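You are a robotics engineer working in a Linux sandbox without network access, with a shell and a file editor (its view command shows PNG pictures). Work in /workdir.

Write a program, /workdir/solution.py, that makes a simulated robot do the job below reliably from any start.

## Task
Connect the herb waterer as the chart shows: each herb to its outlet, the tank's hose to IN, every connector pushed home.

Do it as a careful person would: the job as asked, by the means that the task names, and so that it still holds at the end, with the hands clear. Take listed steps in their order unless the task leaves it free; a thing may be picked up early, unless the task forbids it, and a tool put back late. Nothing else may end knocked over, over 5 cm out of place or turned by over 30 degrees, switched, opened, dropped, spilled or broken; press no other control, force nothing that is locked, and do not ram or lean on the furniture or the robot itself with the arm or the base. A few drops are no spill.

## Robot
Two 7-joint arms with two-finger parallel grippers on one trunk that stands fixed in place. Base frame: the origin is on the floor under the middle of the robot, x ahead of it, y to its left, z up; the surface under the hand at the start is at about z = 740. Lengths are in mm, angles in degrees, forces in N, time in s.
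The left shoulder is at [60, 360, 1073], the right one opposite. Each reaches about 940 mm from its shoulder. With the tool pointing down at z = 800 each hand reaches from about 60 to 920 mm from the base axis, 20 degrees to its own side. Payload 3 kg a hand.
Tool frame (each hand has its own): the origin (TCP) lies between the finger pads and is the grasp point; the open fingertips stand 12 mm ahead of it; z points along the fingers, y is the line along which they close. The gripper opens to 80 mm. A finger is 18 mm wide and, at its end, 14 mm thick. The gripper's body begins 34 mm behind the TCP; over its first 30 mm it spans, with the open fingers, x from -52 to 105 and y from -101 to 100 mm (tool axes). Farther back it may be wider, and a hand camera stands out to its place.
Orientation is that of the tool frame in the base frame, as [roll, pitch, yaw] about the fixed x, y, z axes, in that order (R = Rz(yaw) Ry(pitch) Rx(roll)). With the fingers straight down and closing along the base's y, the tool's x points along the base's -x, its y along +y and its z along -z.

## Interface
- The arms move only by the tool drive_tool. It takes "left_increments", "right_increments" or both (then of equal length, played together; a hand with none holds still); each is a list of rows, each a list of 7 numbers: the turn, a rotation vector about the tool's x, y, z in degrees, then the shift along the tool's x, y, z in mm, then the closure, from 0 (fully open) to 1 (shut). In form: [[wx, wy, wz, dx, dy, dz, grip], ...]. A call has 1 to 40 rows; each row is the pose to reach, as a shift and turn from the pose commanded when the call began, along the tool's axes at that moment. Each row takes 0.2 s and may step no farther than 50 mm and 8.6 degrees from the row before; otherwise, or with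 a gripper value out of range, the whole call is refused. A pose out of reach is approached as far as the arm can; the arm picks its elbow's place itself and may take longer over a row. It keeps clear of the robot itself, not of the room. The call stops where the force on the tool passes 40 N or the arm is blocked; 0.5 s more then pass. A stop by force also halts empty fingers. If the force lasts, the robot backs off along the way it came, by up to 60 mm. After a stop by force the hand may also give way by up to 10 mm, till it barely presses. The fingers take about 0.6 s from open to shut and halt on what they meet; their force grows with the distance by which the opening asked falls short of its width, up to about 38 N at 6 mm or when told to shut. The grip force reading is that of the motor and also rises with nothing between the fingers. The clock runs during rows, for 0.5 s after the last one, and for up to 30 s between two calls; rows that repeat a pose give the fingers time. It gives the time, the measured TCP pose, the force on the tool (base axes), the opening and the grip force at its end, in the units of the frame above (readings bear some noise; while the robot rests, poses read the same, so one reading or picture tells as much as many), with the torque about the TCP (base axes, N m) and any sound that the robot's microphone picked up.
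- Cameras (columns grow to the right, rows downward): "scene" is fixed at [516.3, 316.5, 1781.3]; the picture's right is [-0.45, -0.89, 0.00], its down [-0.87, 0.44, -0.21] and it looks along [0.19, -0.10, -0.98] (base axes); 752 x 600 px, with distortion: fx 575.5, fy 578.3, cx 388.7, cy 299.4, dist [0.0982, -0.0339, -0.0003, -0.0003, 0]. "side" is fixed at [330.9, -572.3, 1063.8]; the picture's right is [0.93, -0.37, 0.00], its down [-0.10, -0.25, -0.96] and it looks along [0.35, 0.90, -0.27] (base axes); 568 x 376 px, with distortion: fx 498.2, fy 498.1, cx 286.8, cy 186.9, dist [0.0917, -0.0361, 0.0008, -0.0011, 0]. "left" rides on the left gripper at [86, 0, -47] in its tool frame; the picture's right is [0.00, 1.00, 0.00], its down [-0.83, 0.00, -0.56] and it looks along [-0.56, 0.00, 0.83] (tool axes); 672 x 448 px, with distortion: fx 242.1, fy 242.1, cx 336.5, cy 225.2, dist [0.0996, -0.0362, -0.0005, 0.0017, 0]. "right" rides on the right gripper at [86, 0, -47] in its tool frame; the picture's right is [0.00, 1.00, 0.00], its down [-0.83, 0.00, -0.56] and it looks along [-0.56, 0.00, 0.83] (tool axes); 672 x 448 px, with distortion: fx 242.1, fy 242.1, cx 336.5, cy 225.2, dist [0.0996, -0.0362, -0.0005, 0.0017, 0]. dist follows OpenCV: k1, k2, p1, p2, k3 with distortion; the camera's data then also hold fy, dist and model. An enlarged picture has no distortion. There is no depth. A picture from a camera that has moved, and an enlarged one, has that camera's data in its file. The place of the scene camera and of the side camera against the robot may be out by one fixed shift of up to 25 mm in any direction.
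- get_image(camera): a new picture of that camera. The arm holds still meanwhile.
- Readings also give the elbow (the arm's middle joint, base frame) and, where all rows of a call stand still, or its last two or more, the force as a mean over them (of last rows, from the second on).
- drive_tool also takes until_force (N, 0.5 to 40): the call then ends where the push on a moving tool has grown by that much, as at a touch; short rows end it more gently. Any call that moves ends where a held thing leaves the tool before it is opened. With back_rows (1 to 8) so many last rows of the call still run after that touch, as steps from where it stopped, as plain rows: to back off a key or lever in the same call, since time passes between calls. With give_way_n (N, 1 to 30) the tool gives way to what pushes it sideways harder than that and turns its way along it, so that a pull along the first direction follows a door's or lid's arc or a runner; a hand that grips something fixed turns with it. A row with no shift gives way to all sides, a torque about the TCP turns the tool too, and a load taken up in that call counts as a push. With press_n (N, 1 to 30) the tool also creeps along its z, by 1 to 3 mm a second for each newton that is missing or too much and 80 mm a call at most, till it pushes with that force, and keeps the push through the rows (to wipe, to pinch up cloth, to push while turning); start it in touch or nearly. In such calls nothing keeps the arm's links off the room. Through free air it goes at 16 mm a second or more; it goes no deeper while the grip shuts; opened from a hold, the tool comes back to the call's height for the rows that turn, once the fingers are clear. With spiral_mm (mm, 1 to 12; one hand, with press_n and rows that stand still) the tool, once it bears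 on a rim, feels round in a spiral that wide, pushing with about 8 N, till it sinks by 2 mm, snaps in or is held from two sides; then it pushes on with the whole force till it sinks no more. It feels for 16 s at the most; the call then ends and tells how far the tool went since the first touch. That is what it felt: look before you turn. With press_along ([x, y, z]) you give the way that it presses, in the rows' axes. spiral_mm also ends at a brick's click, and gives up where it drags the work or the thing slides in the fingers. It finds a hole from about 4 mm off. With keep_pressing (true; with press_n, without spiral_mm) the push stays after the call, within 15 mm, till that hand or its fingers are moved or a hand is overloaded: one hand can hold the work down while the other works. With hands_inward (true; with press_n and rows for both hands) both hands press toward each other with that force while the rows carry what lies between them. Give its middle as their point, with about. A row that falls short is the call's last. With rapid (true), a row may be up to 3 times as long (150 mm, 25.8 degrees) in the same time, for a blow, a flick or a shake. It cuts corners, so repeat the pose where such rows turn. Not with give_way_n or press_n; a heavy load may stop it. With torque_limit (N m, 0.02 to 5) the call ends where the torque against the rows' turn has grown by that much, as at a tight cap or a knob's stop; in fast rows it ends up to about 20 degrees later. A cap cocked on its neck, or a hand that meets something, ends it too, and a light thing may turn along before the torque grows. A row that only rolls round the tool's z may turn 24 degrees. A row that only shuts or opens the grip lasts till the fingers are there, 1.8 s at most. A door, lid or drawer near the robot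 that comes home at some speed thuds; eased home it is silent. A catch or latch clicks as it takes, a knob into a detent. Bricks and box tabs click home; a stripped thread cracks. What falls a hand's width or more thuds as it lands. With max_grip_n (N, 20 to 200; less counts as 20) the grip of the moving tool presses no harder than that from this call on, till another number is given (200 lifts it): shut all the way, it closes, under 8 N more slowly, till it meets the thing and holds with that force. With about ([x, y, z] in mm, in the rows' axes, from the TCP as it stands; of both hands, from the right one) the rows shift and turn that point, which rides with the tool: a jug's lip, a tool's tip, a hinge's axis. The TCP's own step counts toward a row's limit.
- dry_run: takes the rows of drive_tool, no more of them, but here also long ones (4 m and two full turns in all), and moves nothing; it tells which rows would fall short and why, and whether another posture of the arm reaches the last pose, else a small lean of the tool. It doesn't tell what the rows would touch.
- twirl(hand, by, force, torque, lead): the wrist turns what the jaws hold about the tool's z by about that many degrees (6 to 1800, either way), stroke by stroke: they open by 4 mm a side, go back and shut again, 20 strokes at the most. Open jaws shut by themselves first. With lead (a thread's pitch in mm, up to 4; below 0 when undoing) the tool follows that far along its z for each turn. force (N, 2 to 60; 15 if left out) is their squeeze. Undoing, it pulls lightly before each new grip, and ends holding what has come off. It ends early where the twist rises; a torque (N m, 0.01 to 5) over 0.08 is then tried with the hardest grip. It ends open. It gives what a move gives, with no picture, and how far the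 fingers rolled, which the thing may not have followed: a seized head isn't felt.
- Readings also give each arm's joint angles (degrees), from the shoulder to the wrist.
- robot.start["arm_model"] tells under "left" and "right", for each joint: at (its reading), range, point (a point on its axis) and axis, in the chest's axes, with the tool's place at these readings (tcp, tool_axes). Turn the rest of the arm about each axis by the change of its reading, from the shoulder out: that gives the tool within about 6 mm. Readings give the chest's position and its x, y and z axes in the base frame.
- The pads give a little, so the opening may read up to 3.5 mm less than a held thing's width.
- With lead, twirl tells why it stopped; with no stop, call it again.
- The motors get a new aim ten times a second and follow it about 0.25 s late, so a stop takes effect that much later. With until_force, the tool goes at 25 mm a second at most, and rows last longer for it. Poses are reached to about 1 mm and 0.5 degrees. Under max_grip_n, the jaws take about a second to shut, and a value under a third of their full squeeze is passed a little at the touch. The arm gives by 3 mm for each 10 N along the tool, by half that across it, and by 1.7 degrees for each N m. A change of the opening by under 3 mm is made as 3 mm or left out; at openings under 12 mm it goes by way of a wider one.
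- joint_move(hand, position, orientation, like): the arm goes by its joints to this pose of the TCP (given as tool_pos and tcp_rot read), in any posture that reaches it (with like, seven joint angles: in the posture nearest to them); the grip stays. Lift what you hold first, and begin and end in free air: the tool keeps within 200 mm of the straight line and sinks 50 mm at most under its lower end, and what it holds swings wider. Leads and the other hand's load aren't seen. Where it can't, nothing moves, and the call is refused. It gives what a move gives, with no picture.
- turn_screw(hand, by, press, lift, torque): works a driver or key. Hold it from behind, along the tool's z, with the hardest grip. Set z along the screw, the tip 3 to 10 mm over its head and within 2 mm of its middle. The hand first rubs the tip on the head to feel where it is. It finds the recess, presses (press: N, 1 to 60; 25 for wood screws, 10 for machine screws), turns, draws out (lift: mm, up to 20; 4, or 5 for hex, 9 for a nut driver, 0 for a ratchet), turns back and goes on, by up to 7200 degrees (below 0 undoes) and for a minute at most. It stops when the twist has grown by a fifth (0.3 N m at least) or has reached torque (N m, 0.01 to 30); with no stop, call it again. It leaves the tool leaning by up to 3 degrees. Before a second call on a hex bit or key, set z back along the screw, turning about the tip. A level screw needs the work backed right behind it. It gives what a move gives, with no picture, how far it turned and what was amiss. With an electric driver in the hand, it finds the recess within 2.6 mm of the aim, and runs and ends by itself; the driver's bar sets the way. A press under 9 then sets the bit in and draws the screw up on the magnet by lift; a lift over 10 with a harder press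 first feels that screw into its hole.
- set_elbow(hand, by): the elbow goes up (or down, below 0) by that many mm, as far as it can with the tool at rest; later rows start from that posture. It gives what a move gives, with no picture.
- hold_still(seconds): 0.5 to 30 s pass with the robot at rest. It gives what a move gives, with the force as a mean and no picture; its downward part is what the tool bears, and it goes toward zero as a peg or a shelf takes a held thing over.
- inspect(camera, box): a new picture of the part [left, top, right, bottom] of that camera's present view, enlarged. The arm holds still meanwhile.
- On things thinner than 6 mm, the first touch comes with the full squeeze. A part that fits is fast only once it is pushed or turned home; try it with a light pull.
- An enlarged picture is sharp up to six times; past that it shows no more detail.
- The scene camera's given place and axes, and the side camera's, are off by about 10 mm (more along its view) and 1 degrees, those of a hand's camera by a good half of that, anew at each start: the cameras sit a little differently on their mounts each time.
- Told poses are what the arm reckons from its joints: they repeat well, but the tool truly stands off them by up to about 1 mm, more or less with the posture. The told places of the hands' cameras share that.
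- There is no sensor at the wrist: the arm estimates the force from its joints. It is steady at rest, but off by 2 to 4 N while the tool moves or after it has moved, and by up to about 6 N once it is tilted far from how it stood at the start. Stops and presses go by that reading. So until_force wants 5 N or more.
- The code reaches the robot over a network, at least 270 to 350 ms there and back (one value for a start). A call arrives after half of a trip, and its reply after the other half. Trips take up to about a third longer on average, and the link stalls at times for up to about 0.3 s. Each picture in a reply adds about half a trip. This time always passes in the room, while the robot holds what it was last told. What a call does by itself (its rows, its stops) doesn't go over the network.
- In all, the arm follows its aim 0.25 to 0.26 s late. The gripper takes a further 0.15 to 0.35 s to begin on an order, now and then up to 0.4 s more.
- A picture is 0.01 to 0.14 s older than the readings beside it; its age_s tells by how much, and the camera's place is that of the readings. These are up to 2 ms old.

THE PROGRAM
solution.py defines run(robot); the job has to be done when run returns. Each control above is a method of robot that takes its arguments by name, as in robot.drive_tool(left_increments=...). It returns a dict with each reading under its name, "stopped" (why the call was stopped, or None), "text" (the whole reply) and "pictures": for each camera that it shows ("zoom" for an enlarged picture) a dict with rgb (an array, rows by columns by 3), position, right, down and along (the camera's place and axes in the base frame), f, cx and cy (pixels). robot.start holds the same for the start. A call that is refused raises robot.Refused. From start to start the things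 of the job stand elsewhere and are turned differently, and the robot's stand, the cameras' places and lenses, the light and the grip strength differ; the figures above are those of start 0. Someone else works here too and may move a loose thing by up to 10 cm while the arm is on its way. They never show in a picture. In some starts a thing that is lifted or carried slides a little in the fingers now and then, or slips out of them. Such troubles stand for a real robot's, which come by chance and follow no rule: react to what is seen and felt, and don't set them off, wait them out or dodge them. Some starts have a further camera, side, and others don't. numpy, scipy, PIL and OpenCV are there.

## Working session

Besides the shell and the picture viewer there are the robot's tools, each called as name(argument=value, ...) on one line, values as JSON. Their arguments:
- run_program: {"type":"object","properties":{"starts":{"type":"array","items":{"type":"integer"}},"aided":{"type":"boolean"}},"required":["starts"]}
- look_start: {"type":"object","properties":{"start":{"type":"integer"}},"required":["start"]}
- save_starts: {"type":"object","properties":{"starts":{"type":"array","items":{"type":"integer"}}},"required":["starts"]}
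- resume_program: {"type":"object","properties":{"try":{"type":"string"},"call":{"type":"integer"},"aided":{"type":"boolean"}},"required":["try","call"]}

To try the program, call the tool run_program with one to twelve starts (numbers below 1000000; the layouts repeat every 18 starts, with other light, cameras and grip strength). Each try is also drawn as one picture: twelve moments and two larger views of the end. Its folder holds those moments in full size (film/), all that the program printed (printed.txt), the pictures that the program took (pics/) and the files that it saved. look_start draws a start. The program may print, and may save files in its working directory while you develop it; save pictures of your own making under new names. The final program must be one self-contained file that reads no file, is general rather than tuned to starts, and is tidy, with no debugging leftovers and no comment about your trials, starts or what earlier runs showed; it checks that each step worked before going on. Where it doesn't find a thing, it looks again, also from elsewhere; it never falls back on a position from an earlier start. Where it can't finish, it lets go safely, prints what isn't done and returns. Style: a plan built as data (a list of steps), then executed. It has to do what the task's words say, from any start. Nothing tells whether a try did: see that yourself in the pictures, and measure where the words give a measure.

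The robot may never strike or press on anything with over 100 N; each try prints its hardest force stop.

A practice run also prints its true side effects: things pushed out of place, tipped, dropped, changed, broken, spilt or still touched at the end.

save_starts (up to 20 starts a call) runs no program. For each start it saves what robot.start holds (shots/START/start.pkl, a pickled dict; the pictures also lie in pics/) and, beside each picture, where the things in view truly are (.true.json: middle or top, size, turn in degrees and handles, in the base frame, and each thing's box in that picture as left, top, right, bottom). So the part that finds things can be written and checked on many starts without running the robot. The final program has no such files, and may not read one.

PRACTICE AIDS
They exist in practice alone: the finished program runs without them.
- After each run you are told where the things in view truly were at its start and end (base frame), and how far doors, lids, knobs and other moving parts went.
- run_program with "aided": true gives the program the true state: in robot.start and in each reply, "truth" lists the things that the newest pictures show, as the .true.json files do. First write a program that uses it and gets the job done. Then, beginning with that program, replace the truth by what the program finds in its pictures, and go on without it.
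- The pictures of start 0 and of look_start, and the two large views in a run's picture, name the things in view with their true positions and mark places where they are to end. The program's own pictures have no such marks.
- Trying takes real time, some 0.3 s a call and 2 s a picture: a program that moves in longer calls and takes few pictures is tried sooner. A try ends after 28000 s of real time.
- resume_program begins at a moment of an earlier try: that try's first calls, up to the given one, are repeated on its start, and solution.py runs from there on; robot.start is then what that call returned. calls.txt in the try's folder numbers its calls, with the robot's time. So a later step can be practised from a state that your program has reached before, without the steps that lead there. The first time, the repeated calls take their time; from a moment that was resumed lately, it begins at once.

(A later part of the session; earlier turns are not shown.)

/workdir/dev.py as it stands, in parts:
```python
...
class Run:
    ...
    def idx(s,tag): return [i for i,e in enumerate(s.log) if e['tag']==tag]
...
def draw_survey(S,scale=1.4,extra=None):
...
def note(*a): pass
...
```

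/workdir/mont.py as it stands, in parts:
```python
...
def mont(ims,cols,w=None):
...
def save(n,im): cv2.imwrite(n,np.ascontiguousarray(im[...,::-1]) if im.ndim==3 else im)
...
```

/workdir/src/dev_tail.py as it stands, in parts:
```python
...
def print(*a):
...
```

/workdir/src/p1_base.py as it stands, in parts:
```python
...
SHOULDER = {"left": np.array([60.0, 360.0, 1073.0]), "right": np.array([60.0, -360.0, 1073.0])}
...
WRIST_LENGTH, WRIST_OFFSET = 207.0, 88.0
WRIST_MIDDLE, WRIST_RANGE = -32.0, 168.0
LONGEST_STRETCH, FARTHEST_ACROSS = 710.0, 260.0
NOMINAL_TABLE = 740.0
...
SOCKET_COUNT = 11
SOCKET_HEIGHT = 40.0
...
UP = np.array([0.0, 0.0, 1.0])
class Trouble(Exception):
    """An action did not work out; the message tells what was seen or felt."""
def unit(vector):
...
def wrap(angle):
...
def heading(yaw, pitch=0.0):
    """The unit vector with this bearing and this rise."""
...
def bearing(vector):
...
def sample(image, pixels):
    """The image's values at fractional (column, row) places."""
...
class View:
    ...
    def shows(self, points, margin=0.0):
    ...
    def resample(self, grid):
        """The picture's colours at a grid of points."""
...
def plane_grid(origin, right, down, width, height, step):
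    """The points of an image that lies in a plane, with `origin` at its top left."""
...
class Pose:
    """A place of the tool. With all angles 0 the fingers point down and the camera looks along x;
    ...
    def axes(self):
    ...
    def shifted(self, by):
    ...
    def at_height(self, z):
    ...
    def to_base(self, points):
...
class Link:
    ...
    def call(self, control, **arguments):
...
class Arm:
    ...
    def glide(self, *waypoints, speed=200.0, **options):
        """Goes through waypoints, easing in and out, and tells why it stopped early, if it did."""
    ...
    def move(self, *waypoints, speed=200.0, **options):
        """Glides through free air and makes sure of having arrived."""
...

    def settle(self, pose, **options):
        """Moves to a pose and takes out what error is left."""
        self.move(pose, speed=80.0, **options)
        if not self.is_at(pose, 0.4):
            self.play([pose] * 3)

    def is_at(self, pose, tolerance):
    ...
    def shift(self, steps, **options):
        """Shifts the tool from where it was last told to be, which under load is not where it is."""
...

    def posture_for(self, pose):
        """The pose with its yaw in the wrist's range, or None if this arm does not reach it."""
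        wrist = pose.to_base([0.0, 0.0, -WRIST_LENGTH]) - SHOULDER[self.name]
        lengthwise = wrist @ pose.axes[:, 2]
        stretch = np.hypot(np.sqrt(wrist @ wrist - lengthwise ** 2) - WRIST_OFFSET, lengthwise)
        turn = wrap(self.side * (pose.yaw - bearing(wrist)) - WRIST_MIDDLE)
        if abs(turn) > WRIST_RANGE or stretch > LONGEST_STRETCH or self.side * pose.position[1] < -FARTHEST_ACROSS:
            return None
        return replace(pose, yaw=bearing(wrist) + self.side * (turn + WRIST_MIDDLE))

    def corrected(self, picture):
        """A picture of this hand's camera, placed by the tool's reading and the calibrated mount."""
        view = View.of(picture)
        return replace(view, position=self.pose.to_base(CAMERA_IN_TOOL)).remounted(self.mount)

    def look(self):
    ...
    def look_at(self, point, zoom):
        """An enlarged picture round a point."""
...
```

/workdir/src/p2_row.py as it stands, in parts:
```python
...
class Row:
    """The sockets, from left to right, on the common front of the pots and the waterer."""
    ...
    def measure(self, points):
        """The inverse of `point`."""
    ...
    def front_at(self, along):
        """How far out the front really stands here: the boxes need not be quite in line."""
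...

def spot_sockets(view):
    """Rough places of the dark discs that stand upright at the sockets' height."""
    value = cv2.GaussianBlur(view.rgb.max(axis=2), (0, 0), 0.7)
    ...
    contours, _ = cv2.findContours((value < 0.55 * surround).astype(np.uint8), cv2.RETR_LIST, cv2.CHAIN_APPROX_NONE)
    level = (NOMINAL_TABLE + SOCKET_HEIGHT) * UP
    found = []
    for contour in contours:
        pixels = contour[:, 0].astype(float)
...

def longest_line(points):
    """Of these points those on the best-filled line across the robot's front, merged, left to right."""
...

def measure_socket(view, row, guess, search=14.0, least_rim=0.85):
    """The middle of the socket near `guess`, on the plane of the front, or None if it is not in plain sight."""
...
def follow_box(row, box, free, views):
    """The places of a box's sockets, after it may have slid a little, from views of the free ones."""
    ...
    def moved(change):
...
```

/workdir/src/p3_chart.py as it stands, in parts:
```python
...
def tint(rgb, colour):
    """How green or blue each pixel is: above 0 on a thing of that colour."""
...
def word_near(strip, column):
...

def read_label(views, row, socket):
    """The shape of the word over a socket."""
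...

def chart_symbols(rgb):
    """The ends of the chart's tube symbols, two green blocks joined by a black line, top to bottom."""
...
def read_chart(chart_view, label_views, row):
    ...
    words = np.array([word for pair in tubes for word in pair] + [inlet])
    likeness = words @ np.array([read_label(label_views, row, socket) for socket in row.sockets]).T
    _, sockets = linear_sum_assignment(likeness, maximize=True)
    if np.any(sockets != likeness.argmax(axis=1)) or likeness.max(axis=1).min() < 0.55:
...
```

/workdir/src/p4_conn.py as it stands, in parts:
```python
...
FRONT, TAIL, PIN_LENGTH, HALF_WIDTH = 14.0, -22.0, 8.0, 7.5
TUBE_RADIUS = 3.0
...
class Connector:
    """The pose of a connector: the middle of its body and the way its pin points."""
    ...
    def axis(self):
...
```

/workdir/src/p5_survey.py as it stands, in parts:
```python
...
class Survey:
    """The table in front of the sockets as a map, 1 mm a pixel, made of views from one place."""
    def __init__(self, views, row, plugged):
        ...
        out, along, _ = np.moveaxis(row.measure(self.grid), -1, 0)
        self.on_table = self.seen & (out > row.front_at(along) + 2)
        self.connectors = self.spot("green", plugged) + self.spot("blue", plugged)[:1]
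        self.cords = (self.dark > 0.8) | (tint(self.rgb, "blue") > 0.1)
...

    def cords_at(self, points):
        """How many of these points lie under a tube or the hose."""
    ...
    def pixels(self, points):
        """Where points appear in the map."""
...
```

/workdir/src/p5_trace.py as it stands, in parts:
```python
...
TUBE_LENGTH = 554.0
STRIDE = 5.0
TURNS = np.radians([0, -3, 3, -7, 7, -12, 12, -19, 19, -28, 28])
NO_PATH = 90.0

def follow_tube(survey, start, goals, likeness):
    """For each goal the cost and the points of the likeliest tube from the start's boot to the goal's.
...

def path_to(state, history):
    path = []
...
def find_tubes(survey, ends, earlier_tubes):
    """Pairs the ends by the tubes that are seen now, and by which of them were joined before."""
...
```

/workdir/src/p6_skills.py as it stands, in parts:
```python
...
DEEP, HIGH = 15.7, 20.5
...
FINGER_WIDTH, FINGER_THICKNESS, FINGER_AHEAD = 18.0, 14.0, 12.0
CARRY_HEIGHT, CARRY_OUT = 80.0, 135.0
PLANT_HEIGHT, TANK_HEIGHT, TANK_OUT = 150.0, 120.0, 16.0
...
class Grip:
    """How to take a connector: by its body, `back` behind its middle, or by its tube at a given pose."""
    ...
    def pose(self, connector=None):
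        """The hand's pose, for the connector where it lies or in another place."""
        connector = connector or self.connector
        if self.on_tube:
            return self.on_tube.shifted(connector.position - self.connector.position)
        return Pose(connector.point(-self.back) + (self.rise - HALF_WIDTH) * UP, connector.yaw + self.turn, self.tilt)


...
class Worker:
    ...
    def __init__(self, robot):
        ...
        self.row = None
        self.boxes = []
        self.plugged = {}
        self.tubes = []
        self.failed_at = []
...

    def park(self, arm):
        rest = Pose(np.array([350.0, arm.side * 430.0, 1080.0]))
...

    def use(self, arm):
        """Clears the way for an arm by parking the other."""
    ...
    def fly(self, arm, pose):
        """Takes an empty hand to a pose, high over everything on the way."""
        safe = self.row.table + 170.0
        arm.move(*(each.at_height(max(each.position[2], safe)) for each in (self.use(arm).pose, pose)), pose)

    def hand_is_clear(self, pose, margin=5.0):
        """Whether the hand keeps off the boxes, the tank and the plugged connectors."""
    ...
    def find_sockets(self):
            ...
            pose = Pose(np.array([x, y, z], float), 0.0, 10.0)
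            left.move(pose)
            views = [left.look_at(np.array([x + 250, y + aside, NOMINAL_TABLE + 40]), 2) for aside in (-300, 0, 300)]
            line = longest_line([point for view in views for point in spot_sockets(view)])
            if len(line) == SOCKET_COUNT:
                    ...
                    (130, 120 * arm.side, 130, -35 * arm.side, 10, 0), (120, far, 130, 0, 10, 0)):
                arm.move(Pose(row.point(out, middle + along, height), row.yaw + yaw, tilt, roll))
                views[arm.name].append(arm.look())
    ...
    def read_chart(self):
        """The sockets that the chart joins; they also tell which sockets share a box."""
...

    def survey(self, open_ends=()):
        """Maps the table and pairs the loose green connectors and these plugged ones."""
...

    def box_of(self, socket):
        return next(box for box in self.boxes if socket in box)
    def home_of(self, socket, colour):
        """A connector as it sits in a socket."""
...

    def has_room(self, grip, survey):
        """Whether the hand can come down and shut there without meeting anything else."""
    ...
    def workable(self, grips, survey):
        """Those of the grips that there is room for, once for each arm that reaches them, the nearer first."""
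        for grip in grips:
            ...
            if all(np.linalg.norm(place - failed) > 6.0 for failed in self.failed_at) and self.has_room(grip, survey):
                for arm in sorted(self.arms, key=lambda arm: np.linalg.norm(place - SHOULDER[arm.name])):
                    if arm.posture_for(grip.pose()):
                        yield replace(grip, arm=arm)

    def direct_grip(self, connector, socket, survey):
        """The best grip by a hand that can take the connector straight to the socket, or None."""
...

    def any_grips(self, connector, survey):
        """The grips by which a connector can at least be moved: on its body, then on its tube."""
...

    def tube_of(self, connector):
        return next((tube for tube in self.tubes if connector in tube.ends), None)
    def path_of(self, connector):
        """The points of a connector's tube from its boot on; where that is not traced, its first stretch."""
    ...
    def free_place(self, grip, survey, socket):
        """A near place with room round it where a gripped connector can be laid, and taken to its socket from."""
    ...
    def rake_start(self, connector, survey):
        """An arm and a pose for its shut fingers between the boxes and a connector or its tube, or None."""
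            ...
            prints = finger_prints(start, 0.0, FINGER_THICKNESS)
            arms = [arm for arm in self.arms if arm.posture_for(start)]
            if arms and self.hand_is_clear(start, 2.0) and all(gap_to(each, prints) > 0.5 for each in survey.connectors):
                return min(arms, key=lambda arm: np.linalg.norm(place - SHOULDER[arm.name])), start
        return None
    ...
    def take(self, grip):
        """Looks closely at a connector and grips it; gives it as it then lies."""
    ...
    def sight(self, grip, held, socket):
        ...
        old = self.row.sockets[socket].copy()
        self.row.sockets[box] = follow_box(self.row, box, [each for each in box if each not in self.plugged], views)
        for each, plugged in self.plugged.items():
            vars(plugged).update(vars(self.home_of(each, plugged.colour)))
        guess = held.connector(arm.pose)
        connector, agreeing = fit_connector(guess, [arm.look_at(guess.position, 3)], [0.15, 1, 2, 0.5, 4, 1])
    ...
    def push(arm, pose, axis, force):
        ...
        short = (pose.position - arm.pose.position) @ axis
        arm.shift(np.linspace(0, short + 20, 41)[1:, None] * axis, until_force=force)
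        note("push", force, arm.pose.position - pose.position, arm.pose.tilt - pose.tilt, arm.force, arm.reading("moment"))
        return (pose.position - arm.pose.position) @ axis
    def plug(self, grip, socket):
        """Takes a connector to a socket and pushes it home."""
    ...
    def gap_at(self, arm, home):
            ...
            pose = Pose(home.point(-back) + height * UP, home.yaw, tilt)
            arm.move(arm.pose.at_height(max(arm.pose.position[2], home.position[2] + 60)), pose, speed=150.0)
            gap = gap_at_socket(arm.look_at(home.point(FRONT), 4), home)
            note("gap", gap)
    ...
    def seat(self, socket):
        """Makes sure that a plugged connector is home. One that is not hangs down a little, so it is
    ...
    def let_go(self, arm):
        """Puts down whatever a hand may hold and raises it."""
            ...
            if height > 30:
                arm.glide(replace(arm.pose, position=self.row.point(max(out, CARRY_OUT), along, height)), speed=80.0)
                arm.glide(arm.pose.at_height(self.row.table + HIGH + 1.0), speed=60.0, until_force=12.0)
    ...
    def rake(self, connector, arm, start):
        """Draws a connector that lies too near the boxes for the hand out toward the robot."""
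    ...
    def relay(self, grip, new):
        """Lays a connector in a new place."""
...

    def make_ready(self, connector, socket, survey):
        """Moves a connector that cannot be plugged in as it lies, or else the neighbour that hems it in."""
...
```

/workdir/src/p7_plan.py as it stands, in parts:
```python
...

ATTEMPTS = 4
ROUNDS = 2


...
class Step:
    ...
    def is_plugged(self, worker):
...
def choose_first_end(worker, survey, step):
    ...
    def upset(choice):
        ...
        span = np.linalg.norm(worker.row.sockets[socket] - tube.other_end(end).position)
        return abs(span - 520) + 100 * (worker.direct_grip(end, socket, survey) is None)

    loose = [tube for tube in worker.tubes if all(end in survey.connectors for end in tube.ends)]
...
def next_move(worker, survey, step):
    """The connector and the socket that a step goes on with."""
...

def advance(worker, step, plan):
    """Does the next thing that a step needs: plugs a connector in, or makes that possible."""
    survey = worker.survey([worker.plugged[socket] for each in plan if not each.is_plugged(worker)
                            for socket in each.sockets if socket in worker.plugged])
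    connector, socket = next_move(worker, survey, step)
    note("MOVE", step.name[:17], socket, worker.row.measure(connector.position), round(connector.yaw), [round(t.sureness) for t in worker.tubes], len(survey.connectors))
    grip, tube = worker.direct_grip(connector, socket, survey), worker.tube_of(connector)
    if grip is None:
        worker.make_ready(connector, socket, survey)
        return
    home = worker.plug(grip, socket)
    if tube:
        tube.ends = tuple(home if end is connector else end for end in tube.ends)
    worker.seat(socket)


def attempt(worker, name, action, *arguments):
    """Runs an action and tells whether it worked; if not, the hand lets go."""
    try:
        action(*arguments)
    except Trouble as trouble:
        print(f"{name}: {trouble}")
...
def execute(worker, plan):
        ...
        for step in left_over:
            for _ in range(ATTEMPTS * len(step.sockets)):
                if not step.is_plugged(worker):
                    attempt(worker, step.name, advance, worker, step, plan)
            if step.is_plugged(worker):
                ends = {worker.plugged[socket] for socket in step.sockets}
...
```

```bash
cd /workdir && python - <<'E'
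import re
def sub(f,a,b,n=1):
    s=open(f).read(); assert a in s,(f,a); open(f,'w').write(s.replace(a,b,n))
def between(f,a,b,new):
    s=open(f).read(); i=s.index(a); j=s.index(b,i) if b else len(s); open(f,'w').write(s[:i]+new+s[j:])
f='src/p1_base.py'
sub(f,'''    def settle(self, pose, **options):''','''    def swing(self, pose):
        """Goes by the joints to a pose in free air, into the plain posture with the elbow up."""
        aim, turn = self.aim_and_turn(pose)
        try:
            self.link.call("joint_move", hand=self.name, position=pose.position.tolist(),
                           orientation=Rotation.from_matrix(pose.axes).as_euler("xyz", degrees=True).tolist(),
                           like=[-self.side * aim, 10.0, 0.0, 120.0, 0.0, 45.0, turn])
            self.last_yaw = aim + self.side * turn
        except Trouble as trouble:
            note("swing", trouble)
        pose = replace(pose, yaw=aim + self.side * turn)
        if not self.is_at(pose, 5.0):
            self.move(pose)

    def settle(self, pose, **options):''')
between(f,"    def posture_for(self, pose):","    def corrected(self",'''    def aim_and_turn(self, pose):
        """The arm's bearing and the wrist's turn for a pose."""
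        aim = bearing(pose.to_base([0.0, 0.0, -WRIST_LENGTH]) - SHOULDER[self.name])
        return aim, float(wrap(self.side * (pose.yaw - aim) - WRIST_MIDDLE) + WRIST_MIDDLE)

    def posture_for(self, pose):
        """The pose with its yaw in the wrist's range, or None if this arm does not reach it."""
        wrist = pose.to_base([0.0, 0.0, -WRIST_LENGTH]) - SHOULDER[self.name]
        lengthwise = wrist @ pose.axes[:, 2]
        stretch = np.hypot(np.sqrt(wrist @ wrist - lengthwise ** 2) - WRIST_OFFSET, lengthwise)
        aim, turn = self.aim_and_turn(pose)
        if (abs(turn - WRIST_MIDDLE) > WRIST_RANGE or stretch > LONGEST_STRETCH
                or self.side * pose.position[1] < -FARTHEST_ACROSS):
            return None
        return replace(pose, yaw=aim + self.side * turn)

    def strain(self, pose):
        """How awkward a pose is for this arm: its distance, and more near the end of the wrist's turn."""
        return np.linalg.norm(pose.position - SHOULDER[self.name]) + 10 * max(self.aim_and_turn(pose)[1] - 100, 0)

''')

f='src/p2_row.py'
sub(f,'''def spot_sockets(view):''','''def spot_sockets(view, table):''')
sub(f,"level = (NOMINAL_TABLE + SOCKET_HEIGHT) * UP","level = (table + SOCKET_HEIGHT) * UP")
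between(f,"def longest_line(points):","def measure_socket",'''def socket_chain(points):
    """Of these points those along the best-filled line across the robot's front, merged, left to right."""
    merged = []
    for point in points:
        if all(np.linalg.norm(point - other) > 20 for other in merged):
            merged.append(point)
    merged, most, chain = np.array(merged).reshape(-1, 3), 0, np.zeros((0, 3))
    for a, b in product(merged, merged):
        if b[1] - a[1] > max(100.0, 1.5 * abs(b[0] - a[0])):
            aside = np.abs((merged - a) @ np.cross(unit(b - a), UP))
            if np.sum(aside < 6) > most:
                most, chain = np.sum(aside < 6), merged[aside < 110]
    chain = chain[np.argsort(-chain[:, 1])]
    return max(np.split(chain, np.flatnonzero(np.diff(chain[:, 1]) < -220) + 1), key=len)


def match_box(sockets, free, discs):
    """The places of a box's sockets that bring its free ones onto the discs seen, by the least move."""
    def cost(places):
        misses = np.linalg.norm(places[free, None] - discs, axis=2).min(axis=1, initial=10.0)
        return misses.sum() + 0.15 * np.linalg.norm(places - sockets, axis=1).mean()

    turns = [Rotation.from_euler("z", turn, degrees=True) for turn in np.arange(-20, 20.1, 0.5)]
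    return min([sockets, *(turn.apply(sockets - sockets[index]) + disc
                           for index, disc, turn in product(free, discs, turns))], key=cost)


''')

f='src/p3_chart.py'
between(f,"def read_label(","def chart_symbols",'''def read_label(views, socket, left):
    """The shape of the word over a socket whose box's front runs this way."""
    grid = plane_grid(socket + 50 * left + 38 * UP, -left, -UP, 100, 29, 0.4)
    view = max(views, key=lambda view: view.shows(grid[::8, ::8]).mean())
    return word_near(view.resample(grid), grid.shape[1] // 2)


''')
sub(f,'''    likeness = words @ np.array([read_label(label_views, row, socket) for socket in row.sockets]).T
''','''    runs = unit(-np.diff(row.sockets, axis=0) * [1, 1, 0])
    likeness = np.array([np.max([words @ read_label(label_views, socket, left) for left in runs[max(k - 1, 0):k + 1]], axis=0)
                         for k, socket in enumerate(row.sockets)]).T
''')

f='src/p5_survey.py'
sub(f,'''        self.on_table = self.seen & (out > row.front_at(along) + 2)
''','''        self.edge = self.find_edge()
        self.on_table = self.seen & (out > row.front_at(along) + 2) & (out < self.edge + 15)
        self.beyond = self.seen & (out > self.edge + 2)
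''')
sub(f,'''    def cords_at(self, points):''','''    def find_edge(self):
        """How far out the table ends: the strongest change of colour that runs all along the row."""
        first = 200
        profile = np.median(self.rgb[first:-20, 200:-200].astype(np.float32), axis=1)
        line = first + np.abs(ndimage.gaussian_filter1d(profile, 1.5, axis=0, order=1)).sum(axis=1).argmax()
        return self.row.measure(self.grid[line, 0])[0]

    def cords_at(self, points):''')

f='src/p5_trace.py'
between(f,"def follow_tube(","def path_to(",'''def spread_along(survey, likeness, places, ways, raised):
    """A beam search along a tube from these places and bearings (in radians), which lie `raised` over a
    lying tube. It pays for leaving the black and for bending, and yields its states at each stride."""
    falling_for, height = 20.0 + 2.8 * raised, raised
    costs, history = np.zeros(len(ways)), []
    for count in range(1, int((TUBE_LENGTH + 45) / STRIDE)):
        lower = raised * (0.5 + 0.5 * np.cos(np.pi * min(count * STRIDE / falling_for, 1.0)))
        stride, height = np.sqrt(STRIDE ** 2 - (height - lower) ** 2), lower
        parents = np.repeat(np.arange(len(ways)), len(TURNS))
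        turns = np.tile(TURNS, len(ways))
        ways = ways[parents] + turns
        steps = stride * np.column_stack([np.cos(ways), np.sin(ways)])
        points = np.column_stack([places[parents] + steps, np.full(len(ways), survey.row.table + TUBE_RADIUS + height)])
        halfway = points - np.column_stack([steps / 2, np.zeros(len(ways))])
        black = sample(likeness, survey.pixels(np.stack([halfway, points]))).mean(axis=0)
        costs = costs[parents] + 2.5 * (1 - black) + 5.0 * turns ** 2
        order = np.argsort(costs)
        cells = np.round(np.column_stack([points[order, :2] / 1.5, ways[order] / 0.1])).astype(np.int64)
        kept = order[np.sort(np.unique(cells @ [1 << 32, 1 << 16, 1], return_index=True)[1])[:700]]
        kept = kept[costs[kept] < costs[kept[0]] + 25]
        places, ways, costs = points[kept, :2], ways[kept], costs[kept]
        history.append((points[kept], parents[kept]))
        yield places, ways, costs, history


def follow_tube(survey, start, goals, likeness):
    """For each goal the cost and the points of the likeliest tube of the known length from the start's
    boot to the goal's."""
    raised = start.position[2] - survey.row.table - TUBE_RADIUS
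    places = start.point(TAIL)[None, :2] + np.outer([0, -1.5, 1.5], heading(start.yaw + 90)[:2])
    best = [(NO_PATH, None)] * len(goals)
    for places, ways, costs, history in spread_along(survey, likeness, places, np.full(3, np.radians(start.yaw + 180)), raised):
        length = len(history) * STRIDE
        for index, goal in enumerate(goals if length >= TUBE_LENGTH - 50 else ()):
            gaps = goal.point(TAIL)[:2] - places
            ahead, beside = gaps @ goal.axis[:2], gaps @ heading(goal.yaw + 90)[:2]
            totals = (costs + (beside / 3) ** 2 + (np.maximum(np.abs(ahead) - 4, 0) / 2) ** 2
                      + (wrap(np.degrees(ways) - goal.yaw) / 20) ** 2
                      + ((length + ahead - TUBE_LENGTH) / (4.0 + 0.2 * raised)) ** 2)
            if totals.min() < best[index][0]:
                best[index] = (totals.min(), path_to(totals.argmin(), history))
    return best


def hanging_tube(survey):
    """The points on the table, from the edge on, of a tube whose connector hangs over the edge, or None."""
    for colour in ("green", "blue"):
        coloured = ((tint(cv2.GaussianBlur(survey.rgb, (0, 0), 0.7), colour) > 0.05) & survey.beyond).astype(np.uint8)
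        crowding = cv2.GaussianBlur(coloured.astype(np.float32), (0, 0), 3.0)
        if crowding.max() > 0.4:
            start = survey.points(np.array(np.unravel_index(crowding.argmax(), crowding.shape)[::-1]))
            likeness = survey.middles if colour == "green" else cv2.blur(survey.cords.astype(np.float32), (5, 5))
            ways = np.radians(survey.row.yaw + np.arange(-100, 101, 5))
            search = spread_along(survey, np.maximum(likeness, np.float32(0.7) * coloured), np.tile(start[:2], (len(ways), 1)), ways, 0.0)
            path = path_to(0, next(islice(search, 70, None))[-1])
            path = path[survey.row.measure(path)[:, 0] < survey.edge - 10]
            if len(path) > 20:
                return path
    return None


''')

f='src/p6_skills.py'
sub(f,'''        self.boxes = []
''','''        self.boxes = []
        self.pushed_back = []
''')
between(f,"    def park(self, arm):","    def use(self, arm):",'''    def rise(self, arm):
        safe = (self.row.table if self.row else NOMINAL_TABLE) + FLYING_HEIGHT
        if arm.pose.position[2] < safe - 40:
            arm.glide(arm.pose.at_height(safe))

    def park(self, arm):
        rest = Pose(np.array([350.0, arm.side * 430.0, 1080.0]))
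        if not arm.is_at(rest, 6.0):
            self.rise(arm)
            arm.swing(rest)

''')
between(f,"        safe = self.row.table + 170.0","    def hand_is_clear",'''        self.rise(self.use(arm))
        arm.swing(pose.at_height(max(pose.position[2], self.row.table + FLYING_HEIGHT)))
        if not arm.is_at(pose, 6.0):
            arm.move(pose)

''')
sub(f,"CARRY_HEIGHT, CARRY_OUT = 80.0, 135.0","FLYING_HEIGHT, CARRY_HEIGHT, CARRY_OUT = 170.0, 80.0, 135.0")
sub(f,"            left.move(pose)\n","            left.swing(pose)\n")
sub(f,"line = longest_line([point for view in views for point in spot_sockets(view)])","line = socket_chain([point for view in views for point in spot_sockets(view, NOMINAL_TABLE)])")
sub(f,"arm.move(Pose(row.point(out, middle + along, height), row.yaw + yaw, tilt, roll))","arm.swing(Pose(row.point(out, middle + along, height), row.yaw + yaw, tilt, roll))")
between(f,"    def survey(self, open_ends=()):","    def box_of(",'''    def survey(self, open_sockets):
        """Maps the table and pairs the loose green connectors and those in these sockets."""
        row, arm = self.row, self.active
        pose = Pose(row.point(175, -10, 430), row.yaw, -8.0)
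        arm = arm if arm.posture_for(pose) else self.arms[arm is self.arms[0]]
        self.fly(arm, pose)
        views = [arm.look()] + [arm.look_at(row.point(135, along, 0), 2.6) for along in (-400, -135, 135, 400)]
        self.follow_boxes(views)
        survey = Survey(views, self.row, self.plugged.values())
        ends = [*(self.plugged[socket] for socket in open_sockets),
                *(each for each in survey.connectors if each.colour == "green")][:12]
        self.tubes = find_tubes(survey, ends, self.tubes) if len(ends) > 1 else []
        return survey

    def follow_boxes(self, views):
        """Notices where a box has been moved."""
        discs = np.array([disc for view in views for disc in spot_sockets(view, self.row.table)]).reshape(-1, 3)
        for box in self.boxes:
            others = np.delete(self.row.sockets, box, axis=0)
            own = discs[np.linalg.norm(discs[:, None] - others, axis=2).min(axis=1) > 12]
            places = match_box(self.row.sockets[box], [box.index(each) for each in self.free_sockets(box)], own)
            if np.linalg.norm(places - self.row.sockets[box], axis=1).max() > 5.0:
                note("moved", box, (places - self.row.sockets[box]).T[:2].ravel())
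                self.place_box(box, places)
                self.row = Row(self.row.sockets)
                self.pushed_back = [each for each in self.pushed_back if each != box]

    def place_box(self, box, places):
        self.row.sockets[box] = places
        for socket, connector in self.plugged.items():
            vars(connector).update(vars(self.home_of(socket, connector.colour)))

    def free_sockets(self, box):
        return [socket for socket in box if socket not in self.plugged]

''')
sub(f,'''        self.row.sockets[box] = follow_box(self.row, box, [each for each in box if each not in self.plugged], views)
        for each, plugged in self.plugged.items():
            vars(plugged).update(vars(self.home_of(each, plugged.colour)))
''','''        self.place_box(box, follow_box(self.row, box, self.free_sockets(box), views))
''')
sub(f,'''                for arm in sorted(self.arms, key=lambda arm: np.linalg.norm(place - SHOULDER[arm.name])):
                    if arm.posture_for(grip.pose()):
                        yield replace(grip, arm=arm)
''','''                yield from (replace(grip, arm=arm) for arm in self.arms_for(grip.pose()))
''')
sub(f,'''    def has_room(self, grip, survey):''','''    def arms_for(self, pose):
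        """The arms that reach a pose, the one that is more at ease there first."""
        return sorted((arm for arm in self.arms if arm.posture_for(pose)), key=lambda arm: arm.strain(pose))

    def has_room(self, grip, survey):''')
sub(f,"once for each arm that reaches them, the nearer first.","once for each arm that reaches them.")
between(f,"    def any_grips(self","    def tube_of(",'''    def tube_grips(self, connector, path):
        """The grips along these points of a connector's tube."""
        for before, point, after, turn in ((*points, turn) for points in zip(path, path[2:], path[4:]) for turn in (0, 180)):
            pose = Pose(point, bearing(before - after) + turn, 12.0).at_height(self.row.table + 14.4)
            yield Grip(connector, DEEP, on_tube=pose.shifted(-1.0 * heading(pose.yaw)))

    def any_grips(self, connector, survey):
        """The grips by which a connector can at least be moved: on its body, then on its tube."""
        grips = [Grip(connector, rise, back if turn == 0 else -back, 20.0, turn)
                 for back in (3.0, -4.0, 9.0, -11.0) for rise in (DEEP, HIGH) for turn in (0.0, 180.0)]
        return self.workable([*grips, *self.tube_grips(connector, self.path_of(connector)[2:54])], survey)

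''')
sub(f,'''        connector = connector or self.connector
        if self.on_tube:
            return self.on_tube.shifted(connector.position - self.connector.position)
''','''        if self.on_tube:
            return self.on_tube.shifted(connector.position - self.connector.position) if connector else self.on_tube
        connector = connector or self.connector
''')
sub(f,'''            arms = [arm for arm in self.arms if arm.posture_for(start)]
''','''            arms = self.arms_for(start)
''')
sub(f,"return min(arms, key=lambda arm: np.linalg.norm(place - SHOULDER[arm.name])), start","return arms[0], start")
sub(f,'''        arm.shift(np.linspace(0, short + 20, 41)[1:, None] * axis, until_force=force)
        note("push", force,''','''        arm.shift(np.linspace(0, short + 24, 41)[1:, None] * axis, until_force=force)
        note("push", force, [l for l in arm.link.readings["text"].split("\\n") if l.startswith("heard")],''')
sub(f,'''            arm.move(arm.pose.at_height(max(arm.pose.position[2], home.position[2] + 60)), pose, speed=150.0)
''','''            if np.linalg.norm(arm.pose.position - pose.position) > 150:
                self.fly(arm, pose)
            else:
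                arm.move(arm.pose.at_height(max(arm.pose.position[2], home.position[2] + 60)), pose, speed=150.0)
''')
between(f,"    def make_ready(self","XXXX" and None,'''    def move_aside(self, connector, grips, survey, socket=None):
        """Lays a connector in a free place, if one of the grips allows that, and tells whether it did."""
        for grip in islice(grips, 6):
            new = self.free_place(grip, survey, socket)
            if new:
                note("relay", socket, grip.arm.name, grip.rise, grip.back, grip.turn, bool(grip.on_tube), self.row.measure(grip.pose().position), self.row.measure(new.position), new.yaw)
                self.relay(grip, new)
                vars(connector).update(vars(new))
                return True
        return False

    def make_ready(self, connector, socket, survey):
        """Moves a connector that cannot be plugged in as it lies, or else the neighbour that hems it in."""
        beside_boxes = not self.hand_is_clear(Grip(connector, HIGH).pose(), 7.0) and abs(connector.axis @ self.row.left) > 0.6
        if beside_boxes and self.row.measure(connector.position)[0] < 160:
            start = self.rake_start(connector, survey)
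            if start:
                note("rake", self.row.measure(start[1].position), start[0].name)
                self.rake(connector, *start)
                return
        nearest = sorted(survey.connectors, key=lambda other: np.linalg.norm(other.position - connector.position))
        if not any(self.move_aside(each, self.any_grips(each, survey), survey, socket if each is connector else None)
                   for each in nearest[:3]):
            self.failed_at.clear()
            raise Trouble("there is no room to take the connector")

    # Chores: each tells whether it found something to do.

    def push_box_back(self):
        """Pushes a box that stands out of line against the batten behind, so that it won't give way to a plug."""
        row = self.row
        outs = row.measure(row.sockets)[:, 0]
        boxes = [box for box in self.boxes if box not in self.pushed_back and self.free_sockets(box)]
        if np.ptp(outs) < 5.0 or not boxes:
            return False
        box = max(boxes, key=lambda box: outs[box].max())
        self.pushed_back.append(box)
        socket = min(row.sockets[self.free_sockets(box)], key=lambda each: np.linalg.norm(each - row.sockets[box].mean(axis=0)))
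        start = Pose(socket - 28 * row.inward + 2 * UP, row.yaw, 40.0)
        arm = next(iter(self.arms_for(start.shifted(40 * row.inward))), self.arms[0])
        arm.asked_opening = 0.0
        self.fly(arm, start.shifted(-20 * row.inward + 30 * UP))
        arm.move(start, speed=80.0)
        stopped = arm.glide(start.shifted((40 + 2 * np.ptp(outs)) * row.inward), speed=8.0, until_force=17.0)
        note("pushed back", box, stopped, arm.pose.position - start.position, arm.force)
        arm.move(arm.pose.shifted(-20 * row.inward), speed=60.0)
        return True

    def haul_in(self, survey):
        """Draws a connector that hangs over the table's edge back by its tube."""
        missing = len(survey.connectors) + len(self.plugged) < SOCKET_COUNT
        path = hanging_tube(survey) if missing else None
        for grip in self.workable(self.tube_grips(None, path[:-12]), survey) if path is not None else ():
            held = np.linalg.norm(path - grip.pose().position, axis=1).argmin()
            out, along, _ = self.row.measure(path[min(held + 30, len(path) - 1)])
            goal = replace(grip.pose(), position=self.row.point(np.clip(out, 115, 150), along, 50))
            if grip.arm.posture_for(goal):
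                note("haul", grip.arm.name, self.row.measure([path[0], grip.pose().position, goal.position]).ravel(), goal.yaw)
                self.take(grip)
                goal = replace(goal, yaw=grip.arm.pose.yaw)
                grip.arm.glide(grip.arm.pose.at_height(goal.position[2]), goal, speed=60.0)
                note("hauled", grip.arm)
                self.let_go(grip.arm)
                return True
        return False

    def clear_edge(self, survey, but):
        """Lays a connector further in that other tubes could sweep off the table."""
        return any(self.move_aside(each, (grip for grip in self.any_grips(each, survey) if not grip.on_tube), survey)
                   for each in survey.connectors
                   if each is not but and self.row.measure(each.position)[0] > survey.edge - 30)
''')
sub(f,"self.row.point(max(out, CARRY_OUT), along, height)), speed=80.0)","self.row.point(max(out, CARRY_OUT - 20), along, height)), speed=80.0)")

f='src/p7_plan.py'
sub(f,"ATTEMPTS = 4\nROUNDS = 2\n","# For each step in each round: so many moves at most, and so many that fail.\nROUNDS, MOVES, FAILURES = 2, 14, 4\n")
between(f,"def advance(","def attempt(",'''def advance(worker, step, plan):
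    """Does the next thing that a step needs: plugs a connector in, or makes that possible and safe."""
    survey = worker.survey([socket for each in plan if not each.is_plugged(worker)
                            for socket in each.sockets if socket in worker.plugged])
    if worker.push_box_back() or worker.haul_in(survey):
        return
    connector, socket = next_move(worker, survey, step)
    note("MOVE", step.name[:17], socket, worker.row.measure(connector.position), round(connector.yaw), [round(t.sureness) for t in worker.tubes], len(survey.connectors), survey.edge)
    if step.colour == "green" and worker.clear_edge(survey, connector):
        return
    grip, tube = worker.direct_grip(connector, socket, survey), worker.tube_of(connector)
    if grip is None:
        worker.make_ready(connector, socket, survey)
        return
    home = worker.plug(grip, socket)
    if tube:
        tube.ends = tuple(home if end is connector else end for end in tube.ends)
    worker.seat(socket)


''')
sub(f,'''            for _ in range(ATTEMPTS * len(step.sockets)):
                if not step.is_plugged(worker):
                    attempt(worker, step.name, advance, worker, step, plan)
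''','''            outcomes = []
            while not step.is_plugged(worker) and len(outcomes) < MOVES and outcomes.count(False) < FAILURES:
                outcomes.append(attempt(worker, step.name, advance, worker, step, plan))
''')
sub(f,'''        return abs(span - 520) + 100 * (worker.direct_grip(end, socket, survey) is None)
''','''        at_edge = worker.row.measure(end.position)[0] > survey.edge - 30
        return abs(span - 520) + 100 * (worker.direct_grip(end, socket, survey) is None) - 100 * at_edge
''')
E
sh build.sh; cat > t2.py <<'E'
from dev import *
r=Run('019_start2'); I=r.idx('find_sockets')
for k in range(0,len(I),3): print(len(socket_chain([p for i in I[k:k+3] for p in spot_sockets(r.view(i),740)])))
r=Run('019_start1'); I=r.idx('survey'); row=Row(r.notes['sockets'])
print(read_chart(r.view(r.idx('read_chart')[0]),[r.view(i) for i in r.idx('read_chart')[1:4]],row))
S0=row.sockets.copy(); S0[:3,0]=680; row=Row(S0)
ims=[]
for k in (3,4,5,6):
    vs=[r.view(i) for i in I[5*k:5*k+5]]; e=r.log[I[5*k]]
    discs=np.array([d for v in vs for d in spot_sockets(v,row.table)])
    t=time.time(); print(match_box(r.notes['sockets'][:3],[0,1],discs)-r.notes['sockets'][:3],time.time()-t)
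    S=Survey(vs,row,[Connector(c,e['sockets'][s]-14*row.inward,row.yaw) for s,c in e['plugged'].items()])
    p=hanging_tube(S); print(S.edge,len(S.connectors),None if p is None else len(p))
    im=draw_survey(S,1.0)
    if p is not None: cv2.polylines(im,[np.round(S.pixels(p)).astype(np.int32)],False,(0,255,255),1)
    ims.append(im)
save('tmp/a.png',mont(ims,1))
E
python t2.py
```

```text
11
11
11
11
([(0, 5), (1, 7), (2, 3), (9, 6), (10, 4)], 8)
[[ 0.8 -2.1 -0.1]
 [ 7.8 -1.6 -0.1]
 [14.7 -1.1 -0.1]] 0.1233375072479248
279.0 9 None
[[-0.3 -2.2 -0.1]
 [ 6.7 -1.7 -0.1]
 [13.7 -1.3 -0.1]] 0.11978006362915039
280.0 7 58
[[-0.3 -2.7 -0.1]
 [ 6.7 -2.2 -0.1]
 [13.7 -1.7 -0.1]] 0.08311724662780762
280.0 6 50
[[ 0.6 -2.4 -0.1]
 [ 7.6 -1.9 -0.1]
 [14.5 -1.4 -0.1]] 0.08775591850280762
279.0 5 None
```

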